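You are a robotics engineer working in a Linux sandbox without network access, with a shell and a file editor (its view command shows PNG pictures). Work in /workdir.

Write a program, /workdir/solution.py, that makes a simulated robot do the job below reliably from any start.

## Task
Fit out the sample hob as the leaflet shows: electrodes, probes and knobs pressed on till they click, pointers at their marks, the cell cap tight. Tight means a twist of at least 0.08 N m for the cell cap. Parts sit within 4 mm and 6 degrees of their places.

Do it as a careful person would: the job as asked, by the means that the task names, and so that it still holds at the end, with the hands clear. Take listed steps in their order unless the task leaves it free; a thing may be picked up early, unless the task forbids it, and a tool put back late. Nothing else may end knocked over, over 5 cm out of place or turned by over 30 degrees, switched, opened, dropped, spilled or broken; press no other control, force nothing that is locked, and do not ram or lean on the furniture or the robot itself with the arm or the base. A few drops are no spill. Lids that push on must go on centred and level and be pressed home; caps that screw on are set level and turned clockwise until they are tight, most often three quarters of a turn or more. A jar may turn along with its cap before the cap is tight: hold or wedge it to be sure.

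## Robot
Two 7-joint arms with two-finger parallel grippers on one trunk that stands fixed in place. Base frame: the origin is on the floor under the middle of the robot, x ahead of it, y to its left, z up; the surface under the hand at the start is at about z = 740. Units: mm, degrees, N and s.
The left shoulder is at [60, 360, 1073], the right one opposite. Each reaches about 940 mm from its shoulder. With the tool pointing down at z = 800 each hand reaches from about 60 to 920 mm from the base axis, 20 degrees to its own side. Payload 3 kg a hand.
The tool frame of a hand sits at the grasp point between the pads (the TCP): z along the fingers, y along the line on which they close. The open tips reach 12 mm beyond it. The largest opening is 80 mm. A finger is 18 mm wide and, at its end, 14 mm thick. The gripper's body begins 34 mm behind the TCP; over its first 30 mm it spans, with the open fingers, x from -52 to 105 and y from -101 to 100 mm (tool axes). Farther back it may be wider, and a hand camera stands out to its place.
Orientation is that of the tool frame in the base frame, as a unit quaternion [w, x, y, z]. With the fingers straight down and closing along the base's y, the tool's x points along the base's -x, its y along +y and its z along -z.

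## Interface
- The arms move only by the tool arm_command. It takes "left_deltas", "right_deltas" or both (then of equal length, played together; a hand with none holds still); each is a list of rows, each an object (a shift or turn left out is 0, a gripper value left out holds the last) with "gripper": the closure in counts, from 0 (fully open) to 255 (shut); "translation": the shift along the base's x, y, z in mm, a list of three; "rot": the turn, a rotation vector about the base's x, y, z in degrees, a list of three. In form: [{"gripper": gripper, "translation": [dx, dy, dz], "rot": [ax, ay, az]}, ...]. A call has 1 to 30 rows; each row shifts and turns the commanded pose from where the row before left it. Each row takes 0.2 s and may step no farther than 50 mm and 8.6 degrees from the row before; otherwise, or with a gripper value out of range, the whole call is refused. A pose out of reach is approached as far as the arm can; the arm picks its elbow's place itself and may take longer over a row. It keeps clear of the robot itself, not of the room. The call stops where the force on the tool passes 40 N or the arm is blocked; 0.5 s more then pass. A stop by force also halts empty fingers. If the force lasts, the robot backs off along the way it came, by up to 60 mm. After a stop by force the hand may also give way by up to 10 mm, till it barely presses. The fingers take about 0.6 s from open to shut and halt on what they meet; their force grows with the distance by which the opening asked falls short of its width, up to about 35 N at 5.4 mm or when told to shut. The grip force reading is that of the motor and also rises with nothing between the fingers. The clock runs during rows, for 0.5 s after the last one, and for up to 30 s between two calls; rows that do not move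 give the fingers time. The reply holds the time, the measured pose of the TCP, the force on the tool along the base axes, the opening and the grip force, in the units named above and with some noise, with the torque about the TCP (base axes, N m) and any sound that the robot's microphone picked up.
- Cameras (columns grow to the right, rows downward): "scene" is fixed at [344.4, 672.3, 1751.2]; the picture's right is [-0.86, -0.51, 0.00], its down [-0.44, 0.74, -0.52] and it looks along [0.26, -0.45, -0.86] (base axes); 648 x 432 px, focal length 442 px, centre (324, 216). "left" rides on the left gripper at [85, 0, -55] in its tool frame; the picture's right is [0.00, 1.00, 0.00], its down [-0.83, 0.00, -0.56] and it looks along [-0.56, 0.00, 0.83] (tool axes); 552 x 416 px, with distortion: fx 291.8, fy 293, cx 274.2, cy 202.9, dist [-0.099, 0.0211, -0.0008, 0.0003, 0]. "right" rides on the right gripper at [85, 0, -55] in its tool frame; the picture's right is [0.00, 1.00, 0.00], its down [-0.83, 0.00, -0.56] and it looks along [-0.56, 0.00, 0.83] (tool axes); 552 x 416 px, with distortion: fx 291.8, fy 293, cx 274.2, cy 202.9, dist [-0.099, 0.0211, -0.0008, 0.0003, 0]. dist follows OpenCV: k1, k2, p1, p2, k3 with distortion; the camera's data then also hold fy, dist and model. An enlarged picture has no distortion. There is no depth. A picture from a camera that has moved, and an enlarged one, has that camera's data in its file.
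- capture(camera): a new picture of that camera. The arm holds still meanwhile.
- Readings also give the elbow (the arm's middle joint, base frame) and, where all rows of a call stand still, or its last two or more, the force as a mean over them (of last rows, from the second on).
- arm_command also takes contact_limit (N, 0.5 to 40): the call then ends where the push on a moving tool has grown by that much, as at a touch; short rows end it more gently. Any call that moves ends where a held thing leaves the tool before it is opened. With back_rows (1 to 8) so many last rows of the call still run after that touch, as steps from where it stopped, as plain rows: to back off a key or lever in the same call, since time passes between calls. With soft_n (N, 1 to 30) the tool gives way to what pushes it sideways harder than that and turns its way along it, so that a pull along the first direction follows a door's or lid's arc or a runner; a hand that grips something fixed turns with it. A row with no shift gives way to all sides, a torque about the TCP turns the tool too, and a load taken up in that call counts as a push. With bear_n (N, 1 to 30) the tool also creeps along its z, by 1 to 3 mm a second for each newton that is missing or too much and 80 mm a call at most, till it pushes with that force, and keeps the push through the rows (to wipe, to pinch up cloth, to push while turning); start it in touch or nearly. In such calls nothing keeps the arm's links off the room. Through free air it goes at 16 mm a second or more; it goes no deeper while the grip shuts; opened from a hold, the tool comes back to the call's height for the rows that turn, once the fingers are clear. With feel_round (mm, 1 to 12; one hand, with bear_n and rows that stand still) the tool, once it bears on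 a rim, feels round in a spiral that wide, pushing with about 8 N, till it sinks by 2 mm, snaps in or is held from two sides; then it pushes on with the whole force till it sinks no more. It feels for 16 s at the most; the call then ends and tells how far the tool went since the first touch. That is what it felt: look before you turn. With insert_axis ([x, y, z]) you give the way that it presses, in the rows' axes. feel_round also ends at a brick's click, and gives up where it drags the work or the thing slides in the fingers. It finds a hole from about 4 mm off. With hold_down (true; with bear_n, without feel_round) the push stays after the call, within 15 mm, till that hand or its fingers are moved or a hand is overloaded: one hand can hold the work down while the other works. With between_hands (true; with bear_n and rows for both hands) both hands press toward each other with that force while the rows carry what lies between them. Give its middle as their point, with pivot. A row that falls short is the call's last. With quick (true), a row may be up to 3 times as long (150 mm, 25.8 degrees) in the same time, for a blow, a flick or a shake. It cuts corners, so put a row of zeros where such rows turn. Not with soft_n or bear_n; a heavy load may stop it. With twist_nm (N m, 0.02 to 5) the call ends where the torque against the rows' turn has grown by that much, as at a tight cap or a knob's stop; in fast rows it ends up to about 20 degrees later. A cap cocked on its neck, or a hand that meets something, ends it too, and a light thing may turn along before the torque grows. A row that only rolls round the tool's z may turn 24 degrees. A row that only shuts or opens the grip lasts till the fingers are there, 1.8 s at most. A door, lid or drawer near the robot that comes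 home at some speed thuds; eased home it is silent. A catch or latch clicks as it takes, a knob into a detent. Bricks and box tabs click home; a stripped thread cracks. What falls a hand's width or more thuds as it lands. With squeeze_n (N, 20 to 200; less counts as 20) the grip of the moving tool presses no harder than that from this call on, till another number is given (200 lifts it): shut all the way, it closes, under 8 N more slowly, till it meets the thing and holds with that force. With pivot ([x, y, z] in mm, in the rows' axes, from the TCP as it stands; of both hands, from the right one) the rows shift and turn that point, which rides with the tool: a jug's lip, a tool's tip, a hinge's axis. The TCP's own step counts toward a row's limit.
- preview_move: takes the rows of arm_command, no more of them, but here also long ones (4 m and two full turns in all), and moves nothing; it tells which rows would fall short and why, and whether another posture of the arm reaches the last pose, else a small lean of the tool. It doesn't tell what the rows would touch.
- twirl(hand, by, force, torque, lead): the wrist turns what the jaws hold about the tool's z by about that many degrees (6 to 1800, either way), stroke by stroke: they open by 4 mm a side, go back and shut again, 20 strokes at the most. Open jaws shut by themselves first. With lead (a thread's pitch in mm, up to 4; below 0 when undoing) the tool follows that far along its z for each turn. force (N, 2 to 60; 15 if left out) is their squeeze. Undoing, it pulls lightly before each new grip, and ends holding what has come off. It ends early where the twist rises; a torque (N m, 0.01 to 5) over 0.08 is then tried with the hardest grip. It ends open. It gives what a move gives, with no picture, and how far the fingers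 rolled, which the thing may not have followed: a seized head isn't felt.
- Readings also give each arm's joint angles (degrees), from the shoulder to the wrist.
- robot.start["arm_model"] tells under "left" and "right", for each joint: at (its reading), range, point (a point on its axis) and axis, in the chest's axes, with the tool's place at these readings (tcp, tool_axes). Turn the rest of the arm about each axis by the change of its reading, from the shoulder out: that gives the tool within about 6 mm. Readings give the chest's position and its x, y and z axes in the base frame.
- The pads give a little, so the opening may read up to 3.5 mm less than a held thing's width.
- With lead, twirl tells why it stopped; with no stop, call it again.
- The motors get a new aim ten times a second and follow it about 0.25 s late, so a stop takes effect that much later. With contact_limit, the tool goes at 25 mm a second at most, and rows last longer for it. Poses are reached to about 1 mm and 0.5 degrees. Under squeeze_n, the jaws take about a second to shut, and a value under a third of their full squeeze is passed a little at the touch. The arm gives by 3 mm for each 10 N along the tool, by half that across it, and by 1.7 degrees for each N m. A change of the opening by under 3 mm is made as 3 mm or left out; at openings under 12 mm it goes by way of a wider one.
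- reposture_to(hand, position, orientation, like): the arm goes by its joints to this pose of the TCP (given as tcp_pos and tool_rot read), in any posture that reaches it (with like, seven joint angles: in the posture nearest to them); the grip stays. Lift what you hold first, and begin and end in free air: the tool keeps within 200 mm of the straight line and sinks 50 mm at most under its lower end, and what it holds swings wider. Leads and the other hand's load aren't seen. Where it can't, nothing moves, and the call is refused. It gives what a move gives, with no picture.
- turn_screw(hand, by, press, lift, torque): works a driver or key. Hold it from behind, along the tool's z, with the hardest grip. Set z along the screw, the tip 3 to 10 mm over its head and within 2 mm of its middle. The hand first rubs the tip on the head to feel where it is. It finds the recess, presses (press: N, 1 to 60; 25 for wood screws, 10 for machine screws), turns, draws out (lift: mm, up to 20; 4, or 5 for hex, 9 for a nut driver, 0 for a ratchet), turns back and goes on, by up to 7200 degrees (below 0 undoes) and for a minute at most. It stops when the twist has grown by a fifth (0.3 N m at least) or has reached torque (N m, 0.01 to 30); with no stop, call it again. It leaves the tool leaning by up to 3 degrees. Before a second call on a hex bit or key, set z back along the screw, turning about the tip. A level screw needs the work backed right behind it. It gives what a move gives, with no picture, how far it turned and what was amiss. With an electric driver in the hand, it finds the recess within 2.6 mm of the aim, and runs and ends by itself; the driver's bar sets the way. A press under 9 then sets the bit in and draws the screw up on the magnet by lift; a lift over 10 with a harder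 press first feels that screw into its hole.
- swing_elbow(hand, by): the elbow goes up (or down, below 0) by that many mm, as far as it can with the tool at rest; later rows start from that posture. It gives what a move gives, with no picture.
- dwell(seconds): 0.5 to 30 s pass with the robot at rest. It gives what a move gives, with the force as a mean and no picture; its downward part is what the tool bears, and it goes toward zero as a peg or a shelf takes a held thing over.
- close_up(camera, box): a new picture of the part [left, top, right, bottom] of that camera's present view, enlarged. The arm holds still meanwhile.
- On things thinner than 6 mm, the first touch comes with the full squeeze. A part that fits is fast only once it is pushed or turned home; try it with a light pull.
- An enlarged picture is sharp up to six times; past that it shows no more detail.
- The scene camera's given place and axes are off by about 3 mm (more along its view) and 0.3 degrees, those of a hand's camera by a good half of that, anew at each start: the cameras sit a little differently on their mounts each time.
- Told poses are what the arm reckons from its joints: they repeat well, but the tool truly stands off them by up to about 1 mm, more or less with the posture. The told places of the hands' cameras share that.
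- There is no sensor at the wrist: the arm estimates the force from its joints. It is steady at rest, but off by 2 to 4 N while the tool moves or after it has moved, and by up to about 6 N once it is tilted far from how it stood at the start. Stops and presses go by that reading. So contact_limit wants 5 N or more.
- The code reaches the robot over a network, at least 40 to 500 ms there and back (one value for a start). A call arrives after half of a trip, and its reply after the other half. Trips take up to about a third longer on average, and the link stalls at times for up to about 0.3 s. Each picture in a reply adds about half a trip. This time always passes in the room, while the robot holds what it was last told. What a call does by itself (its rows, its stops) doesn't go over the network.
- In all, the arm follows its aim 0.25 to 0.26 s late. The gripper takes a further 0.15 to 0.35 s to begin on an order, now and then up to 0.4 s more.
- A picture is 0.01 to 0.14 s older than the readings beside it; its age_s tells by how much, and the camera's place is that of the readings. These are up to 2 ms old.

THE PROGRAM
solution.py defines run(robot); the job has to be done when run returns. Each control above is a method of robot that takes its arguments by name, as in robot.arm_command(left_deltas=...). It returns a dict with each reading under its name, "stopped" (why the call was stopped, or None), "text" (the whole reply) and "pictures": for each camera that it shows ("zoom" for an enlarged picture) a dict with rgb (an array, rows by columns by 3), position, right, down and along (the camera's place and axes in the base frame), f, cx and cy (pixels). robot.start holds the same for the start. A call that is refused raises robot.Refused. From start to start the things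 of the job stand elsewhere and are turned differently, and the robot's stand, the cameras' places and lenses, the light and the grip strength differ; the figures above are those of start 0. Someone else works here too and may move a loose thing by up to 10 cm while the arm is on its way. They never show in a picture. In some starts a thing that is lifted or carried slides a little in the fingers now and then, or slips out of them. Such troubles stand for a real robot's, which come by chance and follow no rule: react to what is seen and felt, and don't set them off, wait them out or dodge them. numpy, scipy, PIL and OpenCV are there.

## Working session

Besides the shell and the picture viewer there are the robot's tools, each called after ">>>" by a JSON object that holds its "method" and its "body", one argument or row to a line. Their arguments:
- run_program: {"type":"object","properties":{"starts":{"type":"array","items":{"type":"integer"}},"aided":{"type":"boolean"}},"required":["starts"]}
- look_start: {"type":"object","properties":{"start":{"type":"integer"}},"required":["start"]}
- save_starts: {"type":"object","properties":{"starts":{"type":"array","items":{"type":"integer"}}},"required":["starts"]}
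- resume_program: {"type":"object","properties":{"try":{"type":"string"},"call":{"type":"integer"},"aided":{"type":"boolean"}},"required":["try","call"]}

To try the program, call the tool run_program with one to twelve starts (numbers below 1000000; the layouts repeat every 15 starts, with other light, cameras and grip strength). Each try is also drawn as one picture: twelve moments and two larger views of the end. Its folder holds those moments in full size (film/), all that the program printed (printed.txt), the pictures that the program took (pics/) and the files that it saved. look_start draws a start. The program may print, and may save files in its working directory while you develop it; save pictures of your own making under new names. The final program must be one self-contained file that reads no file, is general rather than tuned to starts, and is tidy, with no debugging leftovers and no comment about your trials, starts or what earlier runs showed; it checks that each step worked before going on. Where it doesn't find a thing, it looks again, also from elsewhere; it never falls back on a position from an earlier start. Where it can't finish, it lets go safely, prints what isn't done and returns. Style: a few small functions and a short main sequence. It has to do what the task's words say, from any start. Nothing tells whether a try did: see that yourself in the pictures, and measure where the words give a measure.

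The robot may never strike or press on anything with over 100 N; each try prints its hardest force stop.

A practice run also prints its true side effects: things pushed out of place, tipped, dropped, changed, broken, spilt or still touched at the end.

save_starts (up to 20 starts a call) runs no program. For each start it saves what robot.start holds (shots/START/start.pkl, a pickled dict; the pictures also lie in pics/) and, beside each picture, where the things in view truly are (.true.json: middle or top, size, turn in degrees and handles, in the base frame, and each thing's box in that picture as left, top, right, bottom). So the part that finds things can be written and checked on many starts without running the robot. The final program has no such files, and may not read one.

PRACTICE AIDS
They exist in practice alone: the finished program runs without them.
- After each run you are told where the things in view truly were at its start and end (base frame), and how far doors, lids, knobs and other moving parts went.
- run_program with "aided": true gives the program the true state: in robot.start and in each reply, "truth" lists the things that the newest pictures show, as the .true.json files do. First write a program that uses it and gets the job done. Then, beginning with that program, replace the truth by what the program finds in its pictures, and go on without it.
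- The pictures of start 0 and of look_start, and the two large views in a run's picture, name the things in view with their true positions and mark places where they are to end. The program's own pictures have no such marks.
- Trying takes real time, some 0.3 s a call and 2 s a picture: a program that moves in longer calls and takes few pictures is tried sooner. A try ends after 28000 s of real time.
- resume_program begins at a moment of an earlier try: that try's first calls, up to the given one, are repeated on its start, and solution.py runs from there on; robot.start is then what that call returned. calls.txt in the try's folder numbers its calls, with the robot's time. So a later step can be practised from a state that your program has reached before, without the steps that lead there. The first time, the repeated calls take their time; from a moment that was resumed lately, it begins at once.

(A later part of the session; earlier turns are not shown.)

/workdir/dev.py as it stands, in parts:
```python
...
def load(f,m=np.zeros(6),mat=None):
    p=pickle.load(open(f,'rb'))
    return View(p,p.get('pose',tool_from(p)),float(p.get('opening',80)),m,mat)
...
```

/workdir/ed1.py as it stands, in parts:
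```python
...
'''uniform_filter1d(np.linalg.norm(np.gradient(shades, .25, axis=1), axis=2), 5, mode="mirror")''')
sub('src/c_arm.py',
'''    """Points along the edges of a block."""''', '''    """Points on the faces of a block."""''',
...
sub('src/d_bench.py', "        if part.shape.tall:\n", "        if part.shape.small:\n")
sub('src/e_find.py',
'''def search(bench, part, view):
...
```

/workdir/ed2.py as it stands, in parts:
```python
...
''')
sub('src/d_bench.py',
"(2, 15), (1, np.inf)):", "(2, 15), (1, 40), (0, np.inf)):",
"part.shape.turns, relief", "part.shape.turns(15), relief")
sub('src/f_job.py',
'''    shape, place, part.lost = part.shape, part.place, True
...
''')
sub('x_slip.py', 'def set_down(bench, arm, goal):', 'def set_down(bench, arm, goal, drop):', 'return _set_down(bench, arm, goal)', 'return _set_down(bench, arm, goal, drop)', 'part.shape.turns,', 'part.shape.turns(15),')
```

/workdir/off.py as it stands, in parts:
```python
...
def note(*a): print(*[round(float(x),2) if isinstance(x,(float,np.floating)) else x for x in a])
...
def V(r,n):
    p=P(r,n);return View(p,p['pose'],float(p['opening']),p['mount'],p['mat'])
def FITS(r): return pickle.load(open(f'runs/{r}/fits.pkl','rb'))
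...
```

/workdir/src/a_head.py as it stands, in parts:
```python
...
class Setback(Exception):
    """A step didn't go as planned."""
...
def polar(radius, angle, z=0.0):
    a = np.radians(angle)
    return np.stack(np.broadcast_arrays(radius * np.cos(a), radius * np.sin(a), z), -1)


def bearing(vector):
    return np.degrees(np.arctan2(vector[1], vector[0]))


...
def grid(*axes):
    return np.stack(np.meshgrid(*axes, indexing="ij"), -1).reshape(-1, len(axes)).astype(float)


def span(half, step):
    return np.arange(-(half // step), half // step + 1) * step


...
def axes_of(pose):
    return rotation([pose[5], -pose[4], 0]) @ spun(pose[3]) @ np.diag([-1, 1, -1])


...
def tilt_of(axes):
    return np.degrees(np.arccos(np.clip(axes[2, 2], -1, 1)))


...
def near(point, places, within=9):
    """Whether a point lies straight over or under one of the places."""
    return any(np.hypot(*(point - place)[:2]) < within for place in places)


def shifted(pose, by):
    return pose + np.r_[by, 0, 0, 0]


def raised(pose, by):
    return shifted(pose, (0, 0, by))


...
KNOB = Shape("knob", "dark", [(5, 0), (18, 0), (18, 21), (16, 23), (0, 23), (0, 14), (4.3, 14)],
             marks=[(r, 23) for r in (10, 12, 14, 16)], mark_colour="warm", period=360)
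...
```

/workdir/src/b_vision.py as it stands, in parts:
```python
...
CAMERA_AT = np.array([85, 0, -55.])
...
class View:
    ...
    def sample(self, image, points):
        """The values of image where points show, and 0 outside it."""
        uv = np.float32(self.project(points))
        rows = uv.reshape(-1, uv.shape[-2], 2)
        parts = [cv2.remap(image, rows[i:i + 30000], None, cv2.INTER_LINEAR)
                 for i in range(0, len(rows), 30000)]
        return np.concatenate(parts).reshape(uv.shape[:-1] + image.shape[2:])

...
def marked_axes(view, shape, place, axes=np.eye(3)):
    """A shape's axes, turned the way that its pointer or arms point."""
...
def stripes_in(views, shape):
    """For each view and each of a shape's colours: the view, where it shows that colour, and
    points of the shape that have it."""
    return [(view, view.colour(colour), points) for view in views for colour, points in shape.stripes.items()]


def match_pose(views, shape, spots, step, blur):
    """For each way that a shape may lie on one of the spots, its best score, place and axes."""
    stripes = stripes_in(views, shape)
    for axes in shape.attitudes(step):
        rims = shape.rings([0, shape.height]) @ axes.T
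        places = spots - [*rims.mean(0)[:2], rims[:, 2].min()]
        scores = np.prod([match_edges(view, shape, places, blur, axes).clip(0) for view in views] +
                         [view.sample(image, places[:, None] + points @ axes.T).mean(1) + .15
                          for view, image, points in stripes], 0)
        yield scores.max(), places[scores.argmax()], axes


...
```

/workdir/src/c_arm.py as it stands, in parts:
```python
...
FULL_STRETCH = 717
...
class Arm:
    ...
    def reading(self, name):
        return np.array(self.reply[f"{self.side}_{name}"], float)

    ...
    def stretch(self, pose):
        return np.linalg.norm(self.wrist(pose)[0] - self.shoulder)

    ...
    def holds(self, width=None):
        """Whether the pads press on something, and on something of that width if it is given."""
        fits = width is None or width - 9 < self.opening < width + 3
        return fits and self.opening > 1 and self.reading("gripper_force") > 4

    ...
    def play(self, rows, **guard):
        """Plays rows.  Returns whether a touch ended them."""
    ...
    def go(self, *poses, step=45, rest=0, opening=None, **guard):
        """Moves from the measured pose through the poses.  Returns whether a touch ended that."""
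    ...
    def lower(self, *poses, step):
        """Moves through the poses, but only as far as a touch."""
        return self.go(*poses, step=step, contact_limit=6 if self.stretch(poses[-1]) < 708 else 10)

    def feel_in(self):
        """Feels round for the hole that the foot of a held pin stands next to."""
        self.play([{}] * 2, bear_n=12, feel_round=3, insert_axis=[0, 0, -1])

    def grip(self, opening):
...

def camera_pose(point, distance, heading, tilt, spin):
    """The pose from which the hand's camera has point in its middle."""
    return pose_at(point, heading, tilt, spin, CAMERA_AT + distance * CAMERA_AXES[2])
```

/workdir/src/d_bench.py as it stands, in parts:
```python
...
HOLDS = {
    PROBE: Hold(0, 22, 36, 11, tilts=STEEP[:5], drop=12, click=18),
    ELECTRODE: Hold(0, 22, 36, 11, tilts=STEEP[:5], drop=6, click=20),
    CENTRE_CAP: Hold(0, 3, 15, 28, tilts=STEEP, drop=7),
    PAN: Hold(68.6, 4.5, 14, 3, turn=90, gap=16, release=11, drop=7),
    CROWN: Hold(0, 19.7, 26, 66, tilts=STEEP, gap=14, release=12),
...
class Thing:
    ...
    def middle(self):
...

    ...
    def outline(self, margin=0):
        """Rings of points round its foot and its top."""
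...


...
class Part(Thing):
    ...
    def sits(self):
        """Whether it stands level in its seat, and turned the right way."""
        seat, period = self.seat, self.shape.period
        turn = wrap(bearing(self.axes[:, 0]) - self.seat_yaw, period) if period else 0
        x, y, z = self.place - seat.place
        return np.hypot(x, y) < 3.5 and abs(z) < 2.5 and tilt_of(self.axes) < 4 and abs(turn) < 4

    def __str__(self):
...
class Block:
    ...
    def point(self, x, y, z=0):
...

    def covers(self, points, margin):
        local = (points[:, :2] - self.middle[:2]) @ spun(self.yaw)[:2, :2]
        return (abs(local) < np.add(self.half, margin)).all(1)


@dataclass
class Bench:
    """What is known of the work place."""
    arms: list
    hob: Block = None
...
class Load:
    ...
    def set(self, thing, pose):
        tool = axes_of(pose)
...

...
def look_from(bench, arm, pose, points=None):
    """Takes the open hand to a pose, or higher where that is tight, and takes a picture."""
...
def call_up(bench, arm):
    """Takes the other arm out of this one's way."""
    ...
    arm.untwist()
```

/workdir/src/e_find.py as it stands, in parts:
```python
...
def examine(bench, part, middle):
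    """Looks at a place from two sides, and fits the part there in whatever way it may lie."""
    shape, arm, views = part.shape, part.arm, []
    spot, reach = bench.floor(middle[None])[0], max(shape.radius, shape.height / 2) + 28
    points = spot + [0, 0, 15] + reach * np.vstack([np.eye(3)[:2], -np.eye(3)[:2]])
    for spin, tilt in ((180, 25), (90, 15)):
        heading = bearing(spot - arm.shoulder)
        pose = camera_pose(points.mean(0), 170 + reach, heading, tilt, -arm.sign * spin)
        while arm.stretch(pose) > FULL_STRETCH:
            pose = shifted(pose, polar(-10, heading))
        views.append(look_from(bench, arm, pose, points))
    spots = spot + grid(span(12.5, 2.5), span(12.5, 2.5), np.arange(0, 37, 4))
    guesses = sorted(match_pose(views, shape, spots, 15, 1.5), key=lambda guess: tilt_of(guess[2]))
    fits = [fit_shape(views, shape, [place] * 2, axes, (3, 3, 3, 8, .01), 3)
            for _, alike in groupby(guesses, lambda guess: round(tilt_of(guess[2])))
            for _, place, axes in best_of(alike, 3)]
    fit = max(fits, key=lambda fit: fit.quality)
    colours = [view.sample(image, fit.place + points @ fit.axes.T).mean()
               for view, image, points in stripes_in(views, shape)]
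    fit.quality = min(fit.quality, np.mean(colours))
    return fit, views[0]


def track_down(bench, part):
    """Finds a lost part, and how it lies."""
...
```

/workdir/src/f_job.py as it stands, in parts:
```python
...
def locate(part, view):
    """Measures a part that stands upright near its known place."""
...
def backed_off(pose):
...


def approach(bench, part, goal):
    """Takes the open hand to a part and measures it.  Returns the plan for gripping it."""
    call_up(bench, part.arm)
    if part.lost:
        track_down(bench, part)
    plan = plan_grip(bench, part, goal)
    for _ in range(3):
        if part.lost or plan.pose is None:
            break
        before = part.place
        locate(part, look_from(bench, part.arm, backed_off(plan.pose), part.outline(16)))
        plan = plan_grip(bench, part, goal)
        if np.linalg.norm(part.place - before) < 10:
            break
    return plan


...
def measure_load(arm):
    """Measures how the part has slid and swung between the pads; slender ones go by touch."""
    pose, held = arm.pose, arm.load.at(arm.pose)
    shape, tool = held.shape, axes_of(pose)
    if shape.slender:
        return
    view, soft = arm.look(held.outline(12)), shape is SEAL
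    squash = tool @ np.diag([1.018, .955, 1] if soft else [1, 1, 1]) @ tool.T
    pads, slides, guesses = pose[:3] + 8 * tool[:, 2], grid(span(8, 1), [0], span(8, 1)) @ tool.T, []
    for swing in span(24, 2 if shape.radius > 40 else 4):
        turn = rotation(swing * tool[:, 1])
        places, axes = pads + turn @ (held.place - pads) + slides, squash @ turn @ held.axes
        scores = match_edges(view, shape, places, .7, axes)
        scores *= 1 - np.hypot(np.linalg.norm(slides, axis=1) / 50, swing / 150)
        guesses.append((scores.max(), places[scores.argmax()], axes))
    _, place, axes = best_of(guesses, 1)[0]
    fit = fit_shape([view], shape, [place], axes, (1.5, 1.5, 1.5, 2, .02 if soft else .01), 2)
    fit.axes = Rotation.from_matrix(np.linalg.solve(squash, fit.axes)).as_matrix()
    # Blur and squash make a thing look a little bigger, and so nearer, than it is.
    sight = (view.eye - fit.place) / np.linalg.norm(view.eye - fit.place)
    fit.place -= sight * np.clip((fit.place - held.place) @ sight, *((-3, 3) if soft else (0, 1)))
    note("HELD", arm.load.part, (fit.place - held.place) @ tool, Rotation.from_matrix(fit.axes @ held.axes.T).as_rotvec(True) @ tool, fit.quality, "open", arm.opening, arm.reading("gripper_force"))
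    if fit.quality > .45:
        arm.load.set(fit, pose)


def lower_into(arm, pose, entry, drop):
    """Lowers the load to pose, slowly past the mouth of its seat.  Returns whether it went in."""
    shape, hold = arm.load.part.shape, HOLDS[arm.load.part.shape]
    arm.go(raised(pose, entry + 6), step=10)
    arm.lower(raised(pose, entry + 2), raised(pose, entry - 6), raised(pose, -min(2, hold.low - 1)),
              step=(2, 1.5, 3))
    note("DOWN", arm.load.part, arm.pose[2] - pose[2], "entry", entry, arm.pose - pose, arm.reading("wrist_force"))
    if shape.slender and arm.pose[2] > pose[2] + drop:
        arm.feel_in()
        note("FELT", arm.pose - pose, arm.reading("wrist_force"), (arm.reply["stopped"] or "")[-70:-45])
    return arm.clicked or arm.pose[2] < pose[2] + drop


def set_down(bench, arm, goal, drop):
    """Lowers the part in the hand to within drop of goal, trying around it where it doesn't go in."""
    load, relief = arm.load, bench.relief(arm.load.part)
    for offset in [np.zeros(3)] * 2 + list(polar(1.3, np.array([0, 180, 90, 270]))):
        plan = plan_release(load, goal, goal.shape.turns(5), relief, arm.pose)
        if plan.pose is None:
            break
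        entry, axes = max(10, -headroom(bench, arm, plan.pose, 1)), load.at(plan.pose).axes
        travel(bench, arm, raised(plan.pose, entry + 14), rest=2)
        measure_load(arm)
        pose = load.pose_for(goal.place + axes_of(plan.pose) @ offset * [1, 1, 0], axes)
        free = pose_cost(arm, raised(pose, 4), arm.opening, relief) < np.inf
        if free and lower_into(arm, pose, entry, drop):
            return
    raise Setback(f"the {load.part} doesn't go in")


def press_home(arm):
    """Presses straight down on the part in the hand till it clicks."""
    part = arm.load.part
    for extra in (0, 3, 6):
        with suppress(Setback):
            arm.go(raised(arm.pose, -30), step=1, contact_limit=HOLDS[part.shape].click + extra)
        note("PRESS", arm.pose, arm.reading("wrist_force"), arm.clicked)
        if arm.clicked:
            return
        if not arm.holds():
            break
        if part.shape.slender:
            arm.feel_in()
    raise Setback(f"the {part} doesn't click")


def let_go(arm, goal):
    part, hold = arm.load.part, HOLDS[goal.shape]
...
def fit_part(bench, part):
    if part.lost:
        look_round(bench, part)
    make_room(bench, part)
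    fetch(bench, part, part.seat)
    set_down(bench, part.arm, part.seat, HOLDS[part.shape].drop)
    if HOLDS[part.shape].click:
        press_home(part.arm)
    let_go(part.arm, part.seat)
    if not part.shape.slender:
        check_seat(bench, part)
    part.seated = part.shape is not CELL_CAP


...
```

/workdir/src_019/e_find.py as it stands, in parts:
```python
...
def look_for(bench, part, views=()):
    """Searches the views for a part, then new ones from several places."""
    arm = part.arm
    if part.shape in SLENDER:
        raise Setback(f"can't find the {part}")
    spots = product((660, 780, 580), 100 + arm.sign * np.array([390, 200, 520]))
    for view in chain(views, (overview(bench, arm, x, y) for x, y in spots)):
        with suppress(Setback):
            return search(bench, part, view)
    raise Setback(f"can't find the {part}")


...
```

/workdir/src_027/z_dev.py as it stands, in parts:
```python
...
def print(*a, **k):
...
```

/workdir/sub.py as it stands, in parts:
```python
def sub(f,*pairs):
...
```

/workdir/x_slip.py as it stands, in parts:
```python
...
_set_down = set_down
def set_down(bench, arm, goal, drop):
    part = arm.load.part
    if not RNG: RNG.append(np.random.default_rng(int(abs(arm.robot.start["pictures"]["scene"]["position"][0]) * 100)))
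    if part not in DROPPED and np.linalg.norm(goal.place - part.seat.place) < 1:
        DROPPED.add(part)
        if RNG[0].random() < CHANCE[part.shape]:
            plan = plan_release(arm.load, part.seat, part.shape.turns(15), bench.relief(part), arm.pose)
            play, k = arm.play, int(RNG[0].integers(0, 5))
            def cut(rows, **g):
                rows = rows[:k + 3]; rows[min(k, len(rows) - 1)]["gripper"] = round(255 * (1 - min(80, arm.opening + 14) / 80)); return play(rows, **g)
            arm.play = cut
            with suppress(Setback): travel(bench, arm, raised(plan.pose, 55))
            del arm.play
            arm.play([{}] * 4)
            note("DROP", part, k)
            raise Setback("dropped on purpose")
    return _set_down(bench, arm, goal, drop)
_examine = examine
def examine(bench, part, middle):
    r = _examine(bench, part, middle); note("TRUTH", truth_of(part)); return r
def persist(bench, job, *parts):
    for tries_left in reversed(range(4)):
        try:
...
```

```bash
cd /workdir && cp -r src src_030 && cat > ed3.py <<'EOF'
from sub import sub
sub('src/c_arm.py',
'''        """Feels round for the hole that the foot of a held pin stands next to."""
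        self.play([{}] * 2, bear_n=12, feel_round=3, insert_axis=[0, 0, -1])
''', '''        """Feels round for the hole that a held pin stands next to.  Returns False if it slid off."""
        before = self.pose
        self.play([{}] * 2, bear_n=12, feel_round=3, insert_axis=[0, 0, -1])
        note("FELT", self.pose - before, self.reading("wrist_force"), (self.reply["stopped"] or "")[-70:-45])
        return near(self.pose, [before], 5)
''',
'''def camera_pose(point, distance, heading, tilt, spin):
''', '''def camera_pose(point, distance, heading, tilt, spin):
''')
sub('src/d_bench.py',
'''        return np.hypot(x, y) < 3.5 and abs(z) < 2.5 and tilt_of(self.axes) < 4 and abs(turn) < 4
''', '''        down = abs(z) < max(2.5, self.shape.radius / 15)
        return down and np.hypot(x, y) < 3.5 and tilt_of(self.axes) < 4 and abs(turn) < 4
''',
'''        return (abs(local) < np.add(self.half, margin)).all(1)
''', '''        return (abs(local) < np.add(self.half, margin)).all(1)

    def hides(self, points, eye):
        """The share of some points that can't be seen past it."""
        return np.mean([(self.covers(ray, 0) & (ray[:, 2] < self.middle[2] - 2)).any()
                        for ray in np.linspace(points, eye, 60, axis=1)])
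''')
sub('src/e_find.py',
'''def examine(bench, part, middle):
    """Looks at a place from two sides, and fits the part there in whatever way it may lie."""
    shape, arm, views = part.shape, part.arm, []
''', '''def vantage(arm, point, distance, tilt, spin):
    """A pose within reach from which the hand's camera sees point."""
    heading = bearing(point - arm.shoulder)
    pose = camera_pose(point, distance, heading, tilt, -arm.sign * spin)
    while arm.stretch(pose) > FULL_STRETCH:
        pose = shifted(pose, polar(-10, heading))
    return pose


def examine(bench, part, middle):
    """Looks at a place from two sides, and fits the part there in whatever way it may lie."""
    shape, arm = part.shape, part.arm
''',
'''    for spin, tilt in ((180, 25), (90, 15)):
        heading = bearing(spot - arm.shoulder)
        pose = camera_pose(points.mean(0), 170 + reach, heading, tilt, -arm.sign * spin)
        while arm.stretch(pose) > FULL_STRETCH:
            pose = shifted(pose, polar(-10, heading))
        views.append(look_from(bench, arm, pose, points))
    spots = spot + grid(span(12.5, 2.5), span(12.5, 2.5), np.arange(0, 37, 4))
''', '''    views = [look_from(bench, arm, vantage(arm, points.mean(0), 170 + reach, tilt, spin), points)
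             for tilt, spin in ((25, 180), (15, 90))]
    return fit_anyhow(views, shape, spot), views[0]


def fit_anyhow(views, shape, spot):
    """The best fit of a shape at or above a spot, among those that show its colours."""
    spots = spot + grid(span(12.5, 2.5), span(12.5, 2.5), np.arange(0, 37, 4))
''',
'''    fit = max(fits, key=lambda fit: fit.quality)
    colours = [view.sample(image, fit.place + points @ fit.axes.T).mean()
               for view, image, points in stripes_in(views, shape)]
    fit.quality = min(fit.quality, np.mean(colours))
    return fit, views[0]
''', '''    stripes = stripes_in(views, shape)
    for fit in fits:
        shown = [view.sample(image, fit.place + points @ fit.axes.T) for view, image, points in stripes]
        fit.quality *= np.concatenate(shown).mean() > .5
    return max(fits, key=lambda fit: fit.quality)
''')
sub('src/f_job.py',
'''    call_up(bench, part.arm)
    if part.lost:
        track_down(bench, part)
''', '''    arm = part.arm
    call_up(bench, arm)
    if part.lost:
        track_down(bench, part)
''',
'''        before = part.place
        locate(part, look_from(bench, part.arm, backed_off(plan.pose), part.outline(16)))
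''', '''        before, pose = part.place, backed_off(plan.pose)
        if bench.hob.hides(part.outline(), pose[:3] + axes_of(pose) @ CAMERA_AT) > .15:
            pose = vantage(arm, part.middle, 160 + part.shape.radius, 30, 180)
        locate(part, look_from(bench, arm, pose, part.outline(16)))
''',
'''    if fit.quality > .45:
        arm.load.set(fit, pose)
''', '''    if fit.quality > .45:
        if shape is KNOB:
            with suppress(Setback):
                fit.axes = marked_axes(view, shape, fit.place, fit.axes)
        arm.load.set(fit, pose)
''',
'''    arm.lower(raised(pose, entry + 2), raised(pose, entry - 6), raised(pose, -min(2, hold.low - 1)),
              step=(2, 1.5, 3))
''', '''    beyond = 10 if shape.slender else min(2, HOLDS[shape].low - 1)
    arm.lower(raised(pose, entry + 2), raised(pose, entry - 6), raised(pose, -beyond), step=(2, 1.5, 3))
''',
'''    shape, hold = arm.load.part.shape, HOLDS[arm.load.part.shape]
    arm.go(raised(pose, entry + 6), step=10)
''', '''    shape = arm.load.part.shape
    arm.go(raised(pose, entry + 6), step=10)
''',
'''    if shape.slender and arm.pose[2] > pose[2] + drop:
        arm.feel_in()
        note("FELT", arm.pose - pose, arm.reading("wrist_force"), (arm.reply["stopped"] or "")[-70:-45])
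    return arm.clicked or arm.pose[2] < pose[2] + drop
''', '''    if shape.slender and arm.pose[2] > pose[2] + drop and not arm.feel_in():
        return False
    return arm.clicked or arm.pose[2] < pose[2] + drop


def press_home(arm, force):
    """Presses straight down on the part in the hand till it clicks.  Returns whether it did."""
    for extra in (0, 3, 6):
        with suppress(Setback):
            arm.go(raised(arm.pose, -30), step=1, contact_limit=force + extra)
        note("PRESS", arm.pose, arm.reading("wrist_force"), arm.clicked)
        if not arm.holds():
            raise Setback(f"the {arm.load.part} left the fingers")
        if arm.clicked or arm.load.part.shape.slender and not arm.feel_in():
            break
    return arm.clicked
''',
'''def set_down(bench, arm, goal, drop):
    """Lowers the part in the hand to within drop of goal, trying around it where it doesn't go in."""''',
'''def set_down(bench, arm, goal, drop, click=0):
    """Lowers the part in the hand to within drop of goal and, with click, presses it home.
    Tries around goal where it doesn't go in."""''',
'''        if free and lower_into(arm, pose, entry, drop):
''', '''        if free and lower_into(arm, pose, entry, drop) and (not click or press_home(arm, click)):
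''',
'''def press_home(arm):
    """Presses straight down on the part in the hand till it clicks."""
    part = arm.load.part
    for extra in (0, 3, 6):
        with suppress(Setback):
            arm.go(raised(arm.pose, -30), step=1, contact_limit=HOLDS[part.shape].click + extra)
        note("PRESS", arm.pose, arm.reading("wrist_force"), arm.clicked)
        if arm.clicked:
            return
        if not arm.holds():
            break
        if part.shape.slender:
            arm.feel_in()
    raise Setback(f"the {part} doesn't click")


''', '',
'''    set_down(bench, part.arm, part.seat, HOLDS[part.shape].drop)
    if HOLDS[part.shape].click:
        press_home(part.arm)
''', '''    set_down(bench, part.arm, part.seat, HOLDS[part.shape].drop, HOLDS[part.shape].click)
''')
sub('x_slip.py', 'def set_down(bench, arm, goal, drop):', 'def set_down(bench, arm, goal, *more):', 'return _set_down(bench, arm, goal, drop)', 'return _set_down(bench, arm, goal, *more)')
EOF
python ed3.py && ./build.sh && cat > t25.py <<'EOF'
from off import *
import re
# the knob's pointer in the hand, against the same measured at its seat
out = []
for r in [r[5:] for r in sorted(glob.glob('runs/0[23]*_start*')) if r[5:8] in ('024', '029', '030')]:
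    F = FITS(r); held = []
    for l in open(f'runs/{r}/log.txt'):
        m = re.match(r"\d+s c\d+ p(\d+) (HELD|SEAT|PLAN) \w+ hand's knob \[", l)
        if not m: continue
        if m[2] == 'PLAN': held = []; continue
        n = int(m[1]); f = [f for f in F if f['views'] == [n]][-1]; v = V(r, n)
        try: a = marked_axes(v, KNOB, f['place'], f['axes']); yaw = round(float(bearing(a[:, 0])), 1)
        except Setback: yaw = None
        if m[2] == 'HELD': held.append(yaw if f['q'] > .45 else 'q')
        else: out.append((held[-1], yaw))
print(out)
EOF
python t25.py
```

```text
1557 solution.py
[(0.2, -0.3), (-0.5, -0.5), (0.6, 0.0), (-1.4, -0.6), (0.1, 0.2), (-0.7, -0.3), (1.0, 0.0), (-1.4, 0.0), (-0.6, -0.5), (None, -0.3), (1.1, 0.3), (-0.3, 0.0), (-1.2, 0.4), (-0.2, 0.4), (2.2, 1.3), (-0.9, -0.2), (-0.2, 0.3), (-0.3, -0.2), (0.4, 0.4), (-0.4, -0.2), (1.4, 0.2), (-0.4, 0.2), (-5.4, -6.4), (1.4, 1.1), (5.8, 6.1), (-1.0, -0.7), (0.2, -0.4), (0.2, 0.3), (1.0, 0.0), (0.4, 0.2), (0.8, 0.1), (-0.0, -0.2), (1.1, -0.0), (-0.0, 0.1), (1.4, -0.0), (-0.7, 0.1), (4.1, 3.4), (0.3, 0.2), (1.2, 0.2), (0.1, 0.0), (1.3, 0.1), (-0.4, -0.3)]
```

```bash
cd /workdir && wc -l src/*.py && cat src/a_head.py src/b_vision.py
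```

```text
  173 src/a_head.py
  243 src/b_vision.py
  167 src/c_arm.py
  332 src/d_bench.py
  240 src/e_find.py
  356 src/f_job.py
   46 src/z_dev.py
 1557 total
"""Fits out the sample hob, step by step in the order of its leaflet.

Lengths are in mm and angles in degrees.  A hand pose is the array (x, y, z, yaw, lean x,
lean y); its lean points the way that the fingertips stand off the vertical.  The place of
a thing is the middle of its foot.
"""
from contextlib import suppress
from dataclasses import KW_ONLY, dataclass, field
from functools import cached_property
from itertools import groupby, product

import cv2
import numpy as np
from scipy.ndimage import map_coordinates, uniform_filter1d
from scipy.optimize import least_squares
from scipy.spatial.transform import Rotation


class Setback(Exception):
    """A step didn't go as planned."""


# ------------------------------------------------------------------ geometry

def polar(radius, angle, z=0.0):
    a = np.radians(angle)
    return np.stack(np.broadcast_arrays(radius * np.cos(a), radius * np.sin(a), z), -1)


def bearing(vector):
    return np.degrees(np.arctan2(vector[1], vector[0]))


def wrap(angle, period=360):
    return (angle + period / 2) % period - period / 2


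def grid(*axes):
    return np.stack(np.meshgrid(*axes, indexing="ij"), -1).reshape(-1, len(axes)).astype(float)


def span(half, step):
    return np.arange(-(half // step), half // step + 1) * step


def rotation(vector):
    return Rotation.from_rotvec(vector, degrees=True).as_matrix()


def spun(yaw):
    return rotation([0, 0, yaw])


def axes_of(pose):
    return rotation([pose[5], -pose[4], 0]) @ spun(pose[3]) @ np.diag([-1, 1, -1])


def pose_at(point, heading=0, tilt=0, spin=0, tool_point=(0, 0, 0)):
    """The pose that has tool_point at point and leans by tilt towards heading."""
    pose = np.r_[point, heading + spin, polar(tilt, heading)[:2]].astype(float)
    pose[:3] -= axes_of(pose) @ tool_point
    return pose


def pose_from(point, axes):
    lean = polar(np.degrees(np.arccos(min(1, -axes[2, 2]))), bearing(axes[:, 2]))[:2]
    yaw = -bearing((axes_of(np.r_[0, 0, 0, 0, lean]).T @ axes)[:, 0])
    return np.r_[point, yaw, lean]


def tipped(pose, turn, about):
    return pose_from(about + turn @ (pose[:3] - about), turn @ axes_of(pose))


def tilt_of(axes):
    return np.degrees(np.arccos(np.clip(axes[2, 2], -1, 1)))


def leaning(tilt, heading):
    """The turn that takes an upright thing's top towards heading."""
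    return rotation(polar(tilt, heading + 90))


def angle_between(a, b):
    return np.degrees(np.arctan2(np.linalg.norm(np.cross(a, b)), a @ b))


def near(point, places, within=9):
    """Whether a point lies straight over or under one of the places."""
    return any(np.hypot(*(point - place)[:2]) < within for place in places)


def shifted(pose, by):
    return pose + np.r_[by, 0, 0, 0]


def raised(pose, by):
    return shifted(pose, (0, 0, by))


# ------------------------------------------------------------------ the hob and its parts

@dataclass(eq=False)
class Shape:
    """A turned shape; its profile of (radius, height) runs anticlockwise.  Stripes tell the
    colours at some heights, marks where its pointer or arms are."""
    name: str
    colour: str
    profile: list
    stripes: dict = None
    marks: list = ()
    mark_colour: str = ""
    period: int = 0

    def __post_init__(self):
        self.profile = np.array(self.profile, float)
        self.radius, self.height = self.profile.max(0)
        self.bore = self.profile[:, 0].min()
        self.small, self.slender = self.radius < 30, self.height > 3 * self.radius
        self.stripes = {colour: self.rings(heights, .4 * (self.bore - self.radius), 45) for colour, heights
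                        in (self.stripes or {self.colour: [self.height / 2]}).items()}
        section = np.zeros((int(self.height * 4) + 3, int(self.radius * 4) + 3), np.uint8)
        cv2.fillPoly(section, [np.int32(self.profile * 4 + .5)], 1)
        self.section = cv2.erode(section, np.ones((3, 3), np.uint8)) > 0
        self.tops = (section * np.arange(len(section))[:, None]).max(0) / 4

    def contains(self, points):
        r = np.minimum(np.hypot(points[..., 0], points[..., 1]) * 4 + .5, len(self.tops) - 1)
        z = np.clip(points[..., 2] * 4 + .5, -1, len(self.section) - 1)
        return self.section[np.floor(z).astype(int), r.astype(int)]

    def rings(self, heights, margin=0, step=15):
        return polar(self.radius + margin, *grid(np.arange(0, 360, step), heights).T)

    def turns(self, step):
        """The turns about its axis after which the shape still fits its seat."""
        return range(0, 360, self.period or step)

    def attitudes(self, step):
        """The ways that the shape may lie after a fall, that many degrees apart."""
        steepest = 180 if self.height > self.radius else 90 if self.small else 45
        for tilt in np.arange(0, steepest + 1, step):
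            count = max(1, round(360 * np.sin(np.radians(tilt)) / step))
            yield from (leaning(tilt, 360 * i / count) for i in range(count))


ROD = [(0, 0), (2.2, 0), (2.5, 8.5), (5.45, 8.5), (5.45, 12.6), (5.45, 36.1)]
PROBE = Shape("flame probe", "copper", ROD + [(2.9, 36.1), (1.8, 43), (0, 43)],
              {"copper": [16, 24, 33], "brass": [10.5]})
ELECTRODE = Shape("electrode", "light", ROD + [(1.1, 36.1), (.6, 43), (0, 43)],
                  {"light": [16, 24, 33], "brass": [10.5]})
CENTRE_CAP = Shape("centre cap", "gold", [(9.5, 0), (14, 0), (14, 15), (13, 16), (0, 16), (0, 12), (9.5, 12)])
PAN = Shape("drip pan", "light", [(40, 0), (70, 0), (70, 14.4), (67.3, 14.4), (67.3, 3), (40, 3)])
CROWN = Shape("crown", "light", [(29.3, 0), (33, 0), (33, 7), (44, 7), (44, 19), (32, 19),
                                 (32, 26), (29.3, 26)])
RING = Shape("flame ring", "gold", [(35.5, 0), (45, 0), (45, 12.8), (33.8, 12.8), (33.8, 1.7)])
SUPPORT = Shape("pan support", "dark", [(71.6, 0), (78.3, 0), (78.3, 10.4), (71.6, 10.4)],
                marks=[(r, 58) for r in (49, 56, 63, 70, 75)], mark_colour="dark", period=90)
CELL = Shape("cell", "copper", [(0, 0), (7, 0), (7, 33.3), (7, 47.4), (2.6, 47.4), (2.6, 50), (0, 50)],
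             {"blue": [4, 16, 29], "copper": [37, 44]})
CELL_CAP = Shape("cell cap", "red", [(12, 0), (16, 0), (16, 26), (15, 27), (0, 27), (0, 24), (12, 24)])
SEAL = Shape("knob seal", "light", [(4.7, 0), (22, 0), (22, 6), (5.5, 6), (4.7, 5)])
KNOB = Shape("knob", "dark", [(5, 0), (18, 0), (18, 21), (16, 23), (0, 23), (0, 14), (4.3, 14)],
             marks=[(r, 23) for r in (10, 12, 14, 16)], mark_colour="warm", period=360)
BURNER = Shape("burner", "dark", [(0, 0), (39, 0), (39, 12), (34, 12), (34, .3), (9, .3),
                                  (9, 33), (8, 34), (0, 34)])
NECK = Shape("neck", "dark", [(7.6, 0), (11.5, 0), (11.5, 12), (7.6, 12)])
ROD_HOLDER = Shape("holder", "light", [(0, 0), (8, 0), (8, 12), (0, 12)])
CELL_HOLDER = Shape("holder", "light", [(0, 0), (12, 0), (12, 16), (0, 16)])
SHAFT = Shape("shaft", "gold", [(0, 0), (4, 0), (4, 20), (3, 21), (0, 21)])

LEAFLET = [(PROBE, ELECTRODE), (CENTRE_CAP, PAN), (CROWN,), (RING,), (SUPPORT,), (CELL,),
           (CELL_CAP,), (SEAL,), (KNOB,)]


# ------------------------------------------------------------------ vision

CAMERA_AT = np.array([85, 0, -55.])
CAMERA_AXES = np.array([[0, 1, 0], [-.827, 0, -.562], [-.562, 0, .827]])
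MAT_TINT = np.array([.51, 1, .79])


class View:
    """A picture of a hand's camera, with the hand's pose and opening at that moment."""

    def __init__(self, picture, pose, opening, mount, mat=None):
        self.pose, self.opening = pose, opening
        self.rgb = cv2.GaussianBlur(np.float32(picture["rgb"]), (0, 0), 1) + 2
        u, _, vt = np.linalg.svd([picture["right"], picture["down"], picture["along"]])
        self.told = u @ vt, np.array(picture["position"], float)
        self.focal = np.array([picture["f"], picture.get("fy", picture["f"])])
        self.centre = np.array([picture["cx"], picture["cy"]]) - .5
        self.distortion = picture.get("dist", [0] * 5)
        self.mount(mount)
        red, green, blue = self.rgb.transpose(2, 0, 1)
        greens = self.rgb[(green > 1.5 * red) & (green > blue) & (green > 50)]
        self.mat = np.median(greens, 0) if mat is None or len(greens) > .1 * red.size else mat

    def mount(self, error):
        """Corrects the camera's told place and axes by a shift and a turn."""
        axes, place = self.told
        self.axes, self.eye = rotation(error[3:]) @ axes, place + error[:3] @ axes

    def project(self, points):
        q = (points - self.eye) @ self.axes.T
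        x, y = (np.clip(q[..., i] / np.maximum(q[..., 2], 1), -1.3, 1.3) for i in (0, 1))
        k1, k2, p1, p2, _ = self.distortion
        r2 = x * x + y * y
        gain = 1 + r2 * (k1 + r2 * k2) + 2 * (p1 * y + p2 * x)
        return np.stack([x * gain + p2 * r2, y * gain + p1 * r2], -1) * self.focal + self.centre

    def sample(self, image, points):
        """The values of image where points show, and 0 outside it."""
        uv = np.float32(self.project(points))
        rows = uv.reshape(-1, uv.shape[-2], 2)
        parts = [cv2.remap(image, rows[i:i + 30000], None, cv2.INTER_LINEAR)
                 for i in range(0, len(rows), 30000)]
        return np.concatenate(parts).reshape(uv.shape[:-1] + image.shape[2:])

    @cached_property
    def clear(self):
        """1 in the picture, but 0 where the fingers show."""
        mask = np.ones(self.rgb.shape[:2], np.float32)
        for side in (1, -1):
            finger = (FINGER + [0, self.opening / 2, 0]) * [1, side, 1]
            self.blot(mask, self.pose[:3] + finger @ axes_of(self.pose).T)
        return mask

    def blot(self, mask, points, value=0):
        cv2.fillConvexPoly(mask, cv2.convexHull(np.int32(self.project(points))), value)

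    def colour(self, name):
        """Which pixels have that colour, with the green mat as the reference."""
        red, green, blue = np.log(self.rgb / self.mat * MAT_TINT).transpose(2, 0, 1)
        warmth, yellow = red - green, green - blue
        plain = (warmth > -.36) & (warmth < .25) & (yellow < .3)
        return self.clear * ({
            "light": plain & (green > -.4),
            "dark": (warmth > -.5) & (warmth < .3) & (green < -.45),
            "gold": (warmth > -.15) & (warmth < .45) & (yellow > .4),
            "brass": (warmth > -.12) & (warmth < .25) & (yellow > .15),
            "blue": yellow < -.4,
            "copper": (warmth > .25) & (yellow > .15),
            "red": (warmth > .6) & (yellow < .3),
            "warm": warmth > .4,
            "mat": warmth < -.4}[name])

    @cached_property
    def edges(self):
        """For each pixel that lies on an edge, the unit vector at twice that edge's angle."""
        gy, gx = np.gradient(np.log(self.rgb + 20), axis=(0, 1))
        doubled = np.stack([(gx * gx - gy * gy).sum(2), (2 * gx * gy).sum(2)], -1)
        return doubled / (np.linalg.norm(doubled, axis=2, keepdims=True) + .02 ** 2)

    def behind_fingers(self, points):
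        x, y, z = np.moveaxis((points - self.pose[:3]) @ axes_of(self.pose), -1, 0)
        gap = abs(y) - self.opening / 2
        return (abs(x) < 11) & (gap > -1) & (gap < 17 - np.minimum(z, 0)) & (z < 14)


def colour_pattern(shape):
    """Rings of points on a shape's top, which have its colour, and beside it, which haven't."""
    turn = np.arange(0, 360, 15)
    radii = shape.bore + (shape.radius - shape.bore) * np.array([.3, .5, .7])
    on = np.vstack([polar(r, turn, shape.tops[int(r * 4)]) for r in radii])
    margin = 3 + .4 * shape.height
    radii = [r for r in (shape.radius + margin, shape.bore - margin) if r > 0]
    return on, np.vstack([polar(r, turn, shape.height / 2) for r in radii])


def match_colour(view, colour, pattern, places):
    """How well a pattern's points show that colour, and lack it, at each of the places."""
    image = cv2.GaussianBlur(view.colour(colour), (0, 0), 1)
    on, off = (view.sample(image, places[:, None] + points).mean(1) for points in pattern)
    return on * (1 - off)


def peak(scores, places, within):
    """The middle of the highest hill of scores, and its height."""
    hill = np.linalg.norm(places - places[scores.argmax()], axis=1) < within
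    weights = hill * np.maximum(scores - .9 * scores.max(), 0) + 1e-12
    return weights @ places / weights.sum(), scores.max()


def marked_axes(view, shape, place, axes=np.eye(3)):
    """A shape's axes, turned the way that its pointer or arms point."""
    if not shape.marks:
        return axes
    angles = np.arange(0, shape.period, .5)
    turns = angles[:, None] + np.arange(0, 360, shape.period)
    points = np.hstack([polar(r, turns, z) for r, z in shape.marks]) @ axes.T + place
    share = view.sample(view.colour(shape.mark_colour), points).mean(1)
    if share.max() < .4:
        raise Setback(f"can't see how the {shape.name} is turned")
    weights = np.maximum(share - .7 * share.max(), 0)
    return axes @ spun(bearing(weights @ polar(1, angles * 360 / shape.period)) * shape.period / 360)


def visible_rims(view, shape, place, axes):
    """Points on those edges of a shape that show in a view, and their directions."""
    eye, points, along = (view.eye - place) @ axes, [], []
    for (radius, z), (next_radius, next_z) in zip(shape.profile, np.roll(shape.profile, -1, 0)):
        turn = np.linspace(0, 360, int(min(6 * radius, 84)), endpoint=False)
        points.append(polar(radius, turn, z))
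        along.append(polar(1, turn + 90))
        if 0 < radius < np.hypot(*eye[:2]) and next_z > z + 2:
            sides = bearing(eye) + np.array([-1, 1]) * np.degrees(np.arccos(radius / np.hypot(*eye[:2])))
            sides, heights = grid(sides, np.arange(z + 1, next_z, 1.5)).T
            points.append(polar(np.interp(heights, (z, next_z), (radius, next_radius)), sides, heights))
            along.append(np.tile([0, 0, 1], (len(points[-1]), 1)))
    points, along = np.vstack(points), np.vstack(along)
    sight = eye - points
    sight /= np.linalg.norm(sight, axis=1, keepdims=True)
    rays = points[:, None] + np.geomspace(1, 70, 40)[:, None] * sight[:, None]
    hidden = shape.contains(rays) | view.behind_fingers(place + rays @ axes.T)
    uv = view.project(place + points @ axes.T)
    shown = ~hidden.any(1) & (uv > 4).all(1) & (uv < np.subtract(view.rgb.shape[1::-1], 5)).all(1)
    return points[shown], along[shown]


def image_normals(view, points, along):
    step = view.project(points + .01 * along) - view.project(points)
    return step[:, ::-1] * [1, -1] / np.linalg.norm(step, axis=1, keepdims=True)


def pixel_size(view, place):
    return (place - view.eye) @ view.axes[2] / view.focal[0]


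def match_edges(view, shape, places, blur, axes=np.eye(3)):
    """How well a shape's edges agree with the picture's, at each of the places."""
    middle = places.mean(0)
    points, along = (a @ axes.T for a in visible_rims(view, shape, middle, axes))
    if len(points) < 12:
        return np.zeros(len(places))
    nx, ny = image_normals(view, middle + points, along).T
    edges = cv2.GaussianBlur(view.edges, (0, 0), blur / pixel_size(view, middle))
    seen = view.sample(edges, places[:, None] + points)
    return (seen[..., 0] * (nx * nx - ny * ny) + seen[..., 1] * 2 * nx * ny).mean(1)


def stripes_in(views, shape):
    """For each view and each of a shape's colours: the view, where it shows that colour, and
    points of the shape that have it."""
    return [(view, view.colour(colour), points) for view in views for colour, points in shape.stripes.items()]


def match_pose(views, shape, spots, step, blur):
    """For each way that a shape may lie on one of the spots, its best score, place and axes."""
    stripes = stripes_in(views, shape)
    for axes in shape.attitudes(step):
        rims = shape.rings([0, shape.height]) @ axes.T
        places = spots - [*rims.mean(0)[:2], rims[:, 2].min()]
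        scores = np.prod([match_edges(view, shape, places, blur, axes).clip(0) for view in views] +
                         [view.sample(image, places[:, None] + points @ axes.T).mean(1) + .15
                          for view, image, points in stripes], 0)
        yield scores.max(), places[scores.argmax()], axes


def best_of(guesses, count):
    return sorted(guesses, key=lambda guess: -guess[0])[:count]


def nearest_edges(view, shape, place, axes, within):
    """Pairs a shape's edge points with the picture's edges next to them."""
    points, along = visible_rims(view, shape, place, axes)
    world = place + points @ axes.T
    normals = image_normals(view, world, along @ axes.T)
    offsets = span(max(2.5, within / pixel_size(view, place)), .25)
    uv = view.project(world)[:, None] + offsets[:, None] * normals[:, None]
    shades = np.stack([map_coordinates(plane, [uv[..., 1], uv[..., 0]], order=1, mode="nearest")
                       for plane in np.log(view.rgb + 20).transpose(2, 0, 1)], -1)
    slopes = uniform_filter1d(np.linalg.norm(np.gradient(shades, .25, axis=1), axis=2), 5, mode="mirror")
    best, rows = slopes.argmax(1), np.arange(len(points))
    weights = np.clip(slopes[rows, best] / .04 - .25, 0, 1) * (best > 1) * (best < len(offsets) - 2)
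    return points, uv[rows, best], normals, weights


@dataclass
class Fit:
    place: np.ndarray
    axes: np.ndarray
    mount: np.ndarray
    quality: float


def fit_shape(views, shape, guesses, axes, freedom, within=1.5):
    """Fits a shape to the edges in views, from a guess at its place for each.  Freedom tells
    how far off its x, y and z, its tilt, its scale and, if it goes on, the six numbers of the
    camera's mount may be."""
    freedom, place, level = np.insert(freedom, 3, freedom[3]), np.mean(guesses, 0), axes

    def unpack(x, scaled=True):
        values = np.r_[x * freedom, np.zeros(6)]
        for view in views if len(freedom) > 6 else ():
            view.mount(values[6:12])
        turned = level @ rotation([*values[3:5], 0]) * (1 + values[5] * scaled)
        return place + values[:3], turned, values[6:12]

    def misses(x):
        at, axes, _ = unpack(x)
        return np.concatenate([((view.project(at + points @ axes.T) - uv) * normals).sum(1)
                               for view, (points, uv, normals, _) in zip(views, pairs)])

    x = np.zeros(len(freedom))
    for reach in within * np.array([1, .7, .45, .3, .3]):
        pairs = [nearest_edges(view, shape, guess, axes, reach) for view, guess in zip(views, guesses)]
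        weights = np.concatenate([pair[3] for pair in pairs])
        if reach == within and len(views) > 1:
            x = least_squares(lambda x: np.r_[misses(x) * weights / 4, x], x).x
        x = least_squares(lambda x: np.r_[misses(x) * weights, x], x, loss="cauchy",
                          f_scale=.8, max_nfev=12).x
        at, axes, _ = unpack(x)
        guesses = [at] * len(views)
    agree = (abs(misses(x)) < 1.2) & (weights > .1)
    return Fit(*unpack(x, False), agree.sum() / max(len(agree), 20))
```

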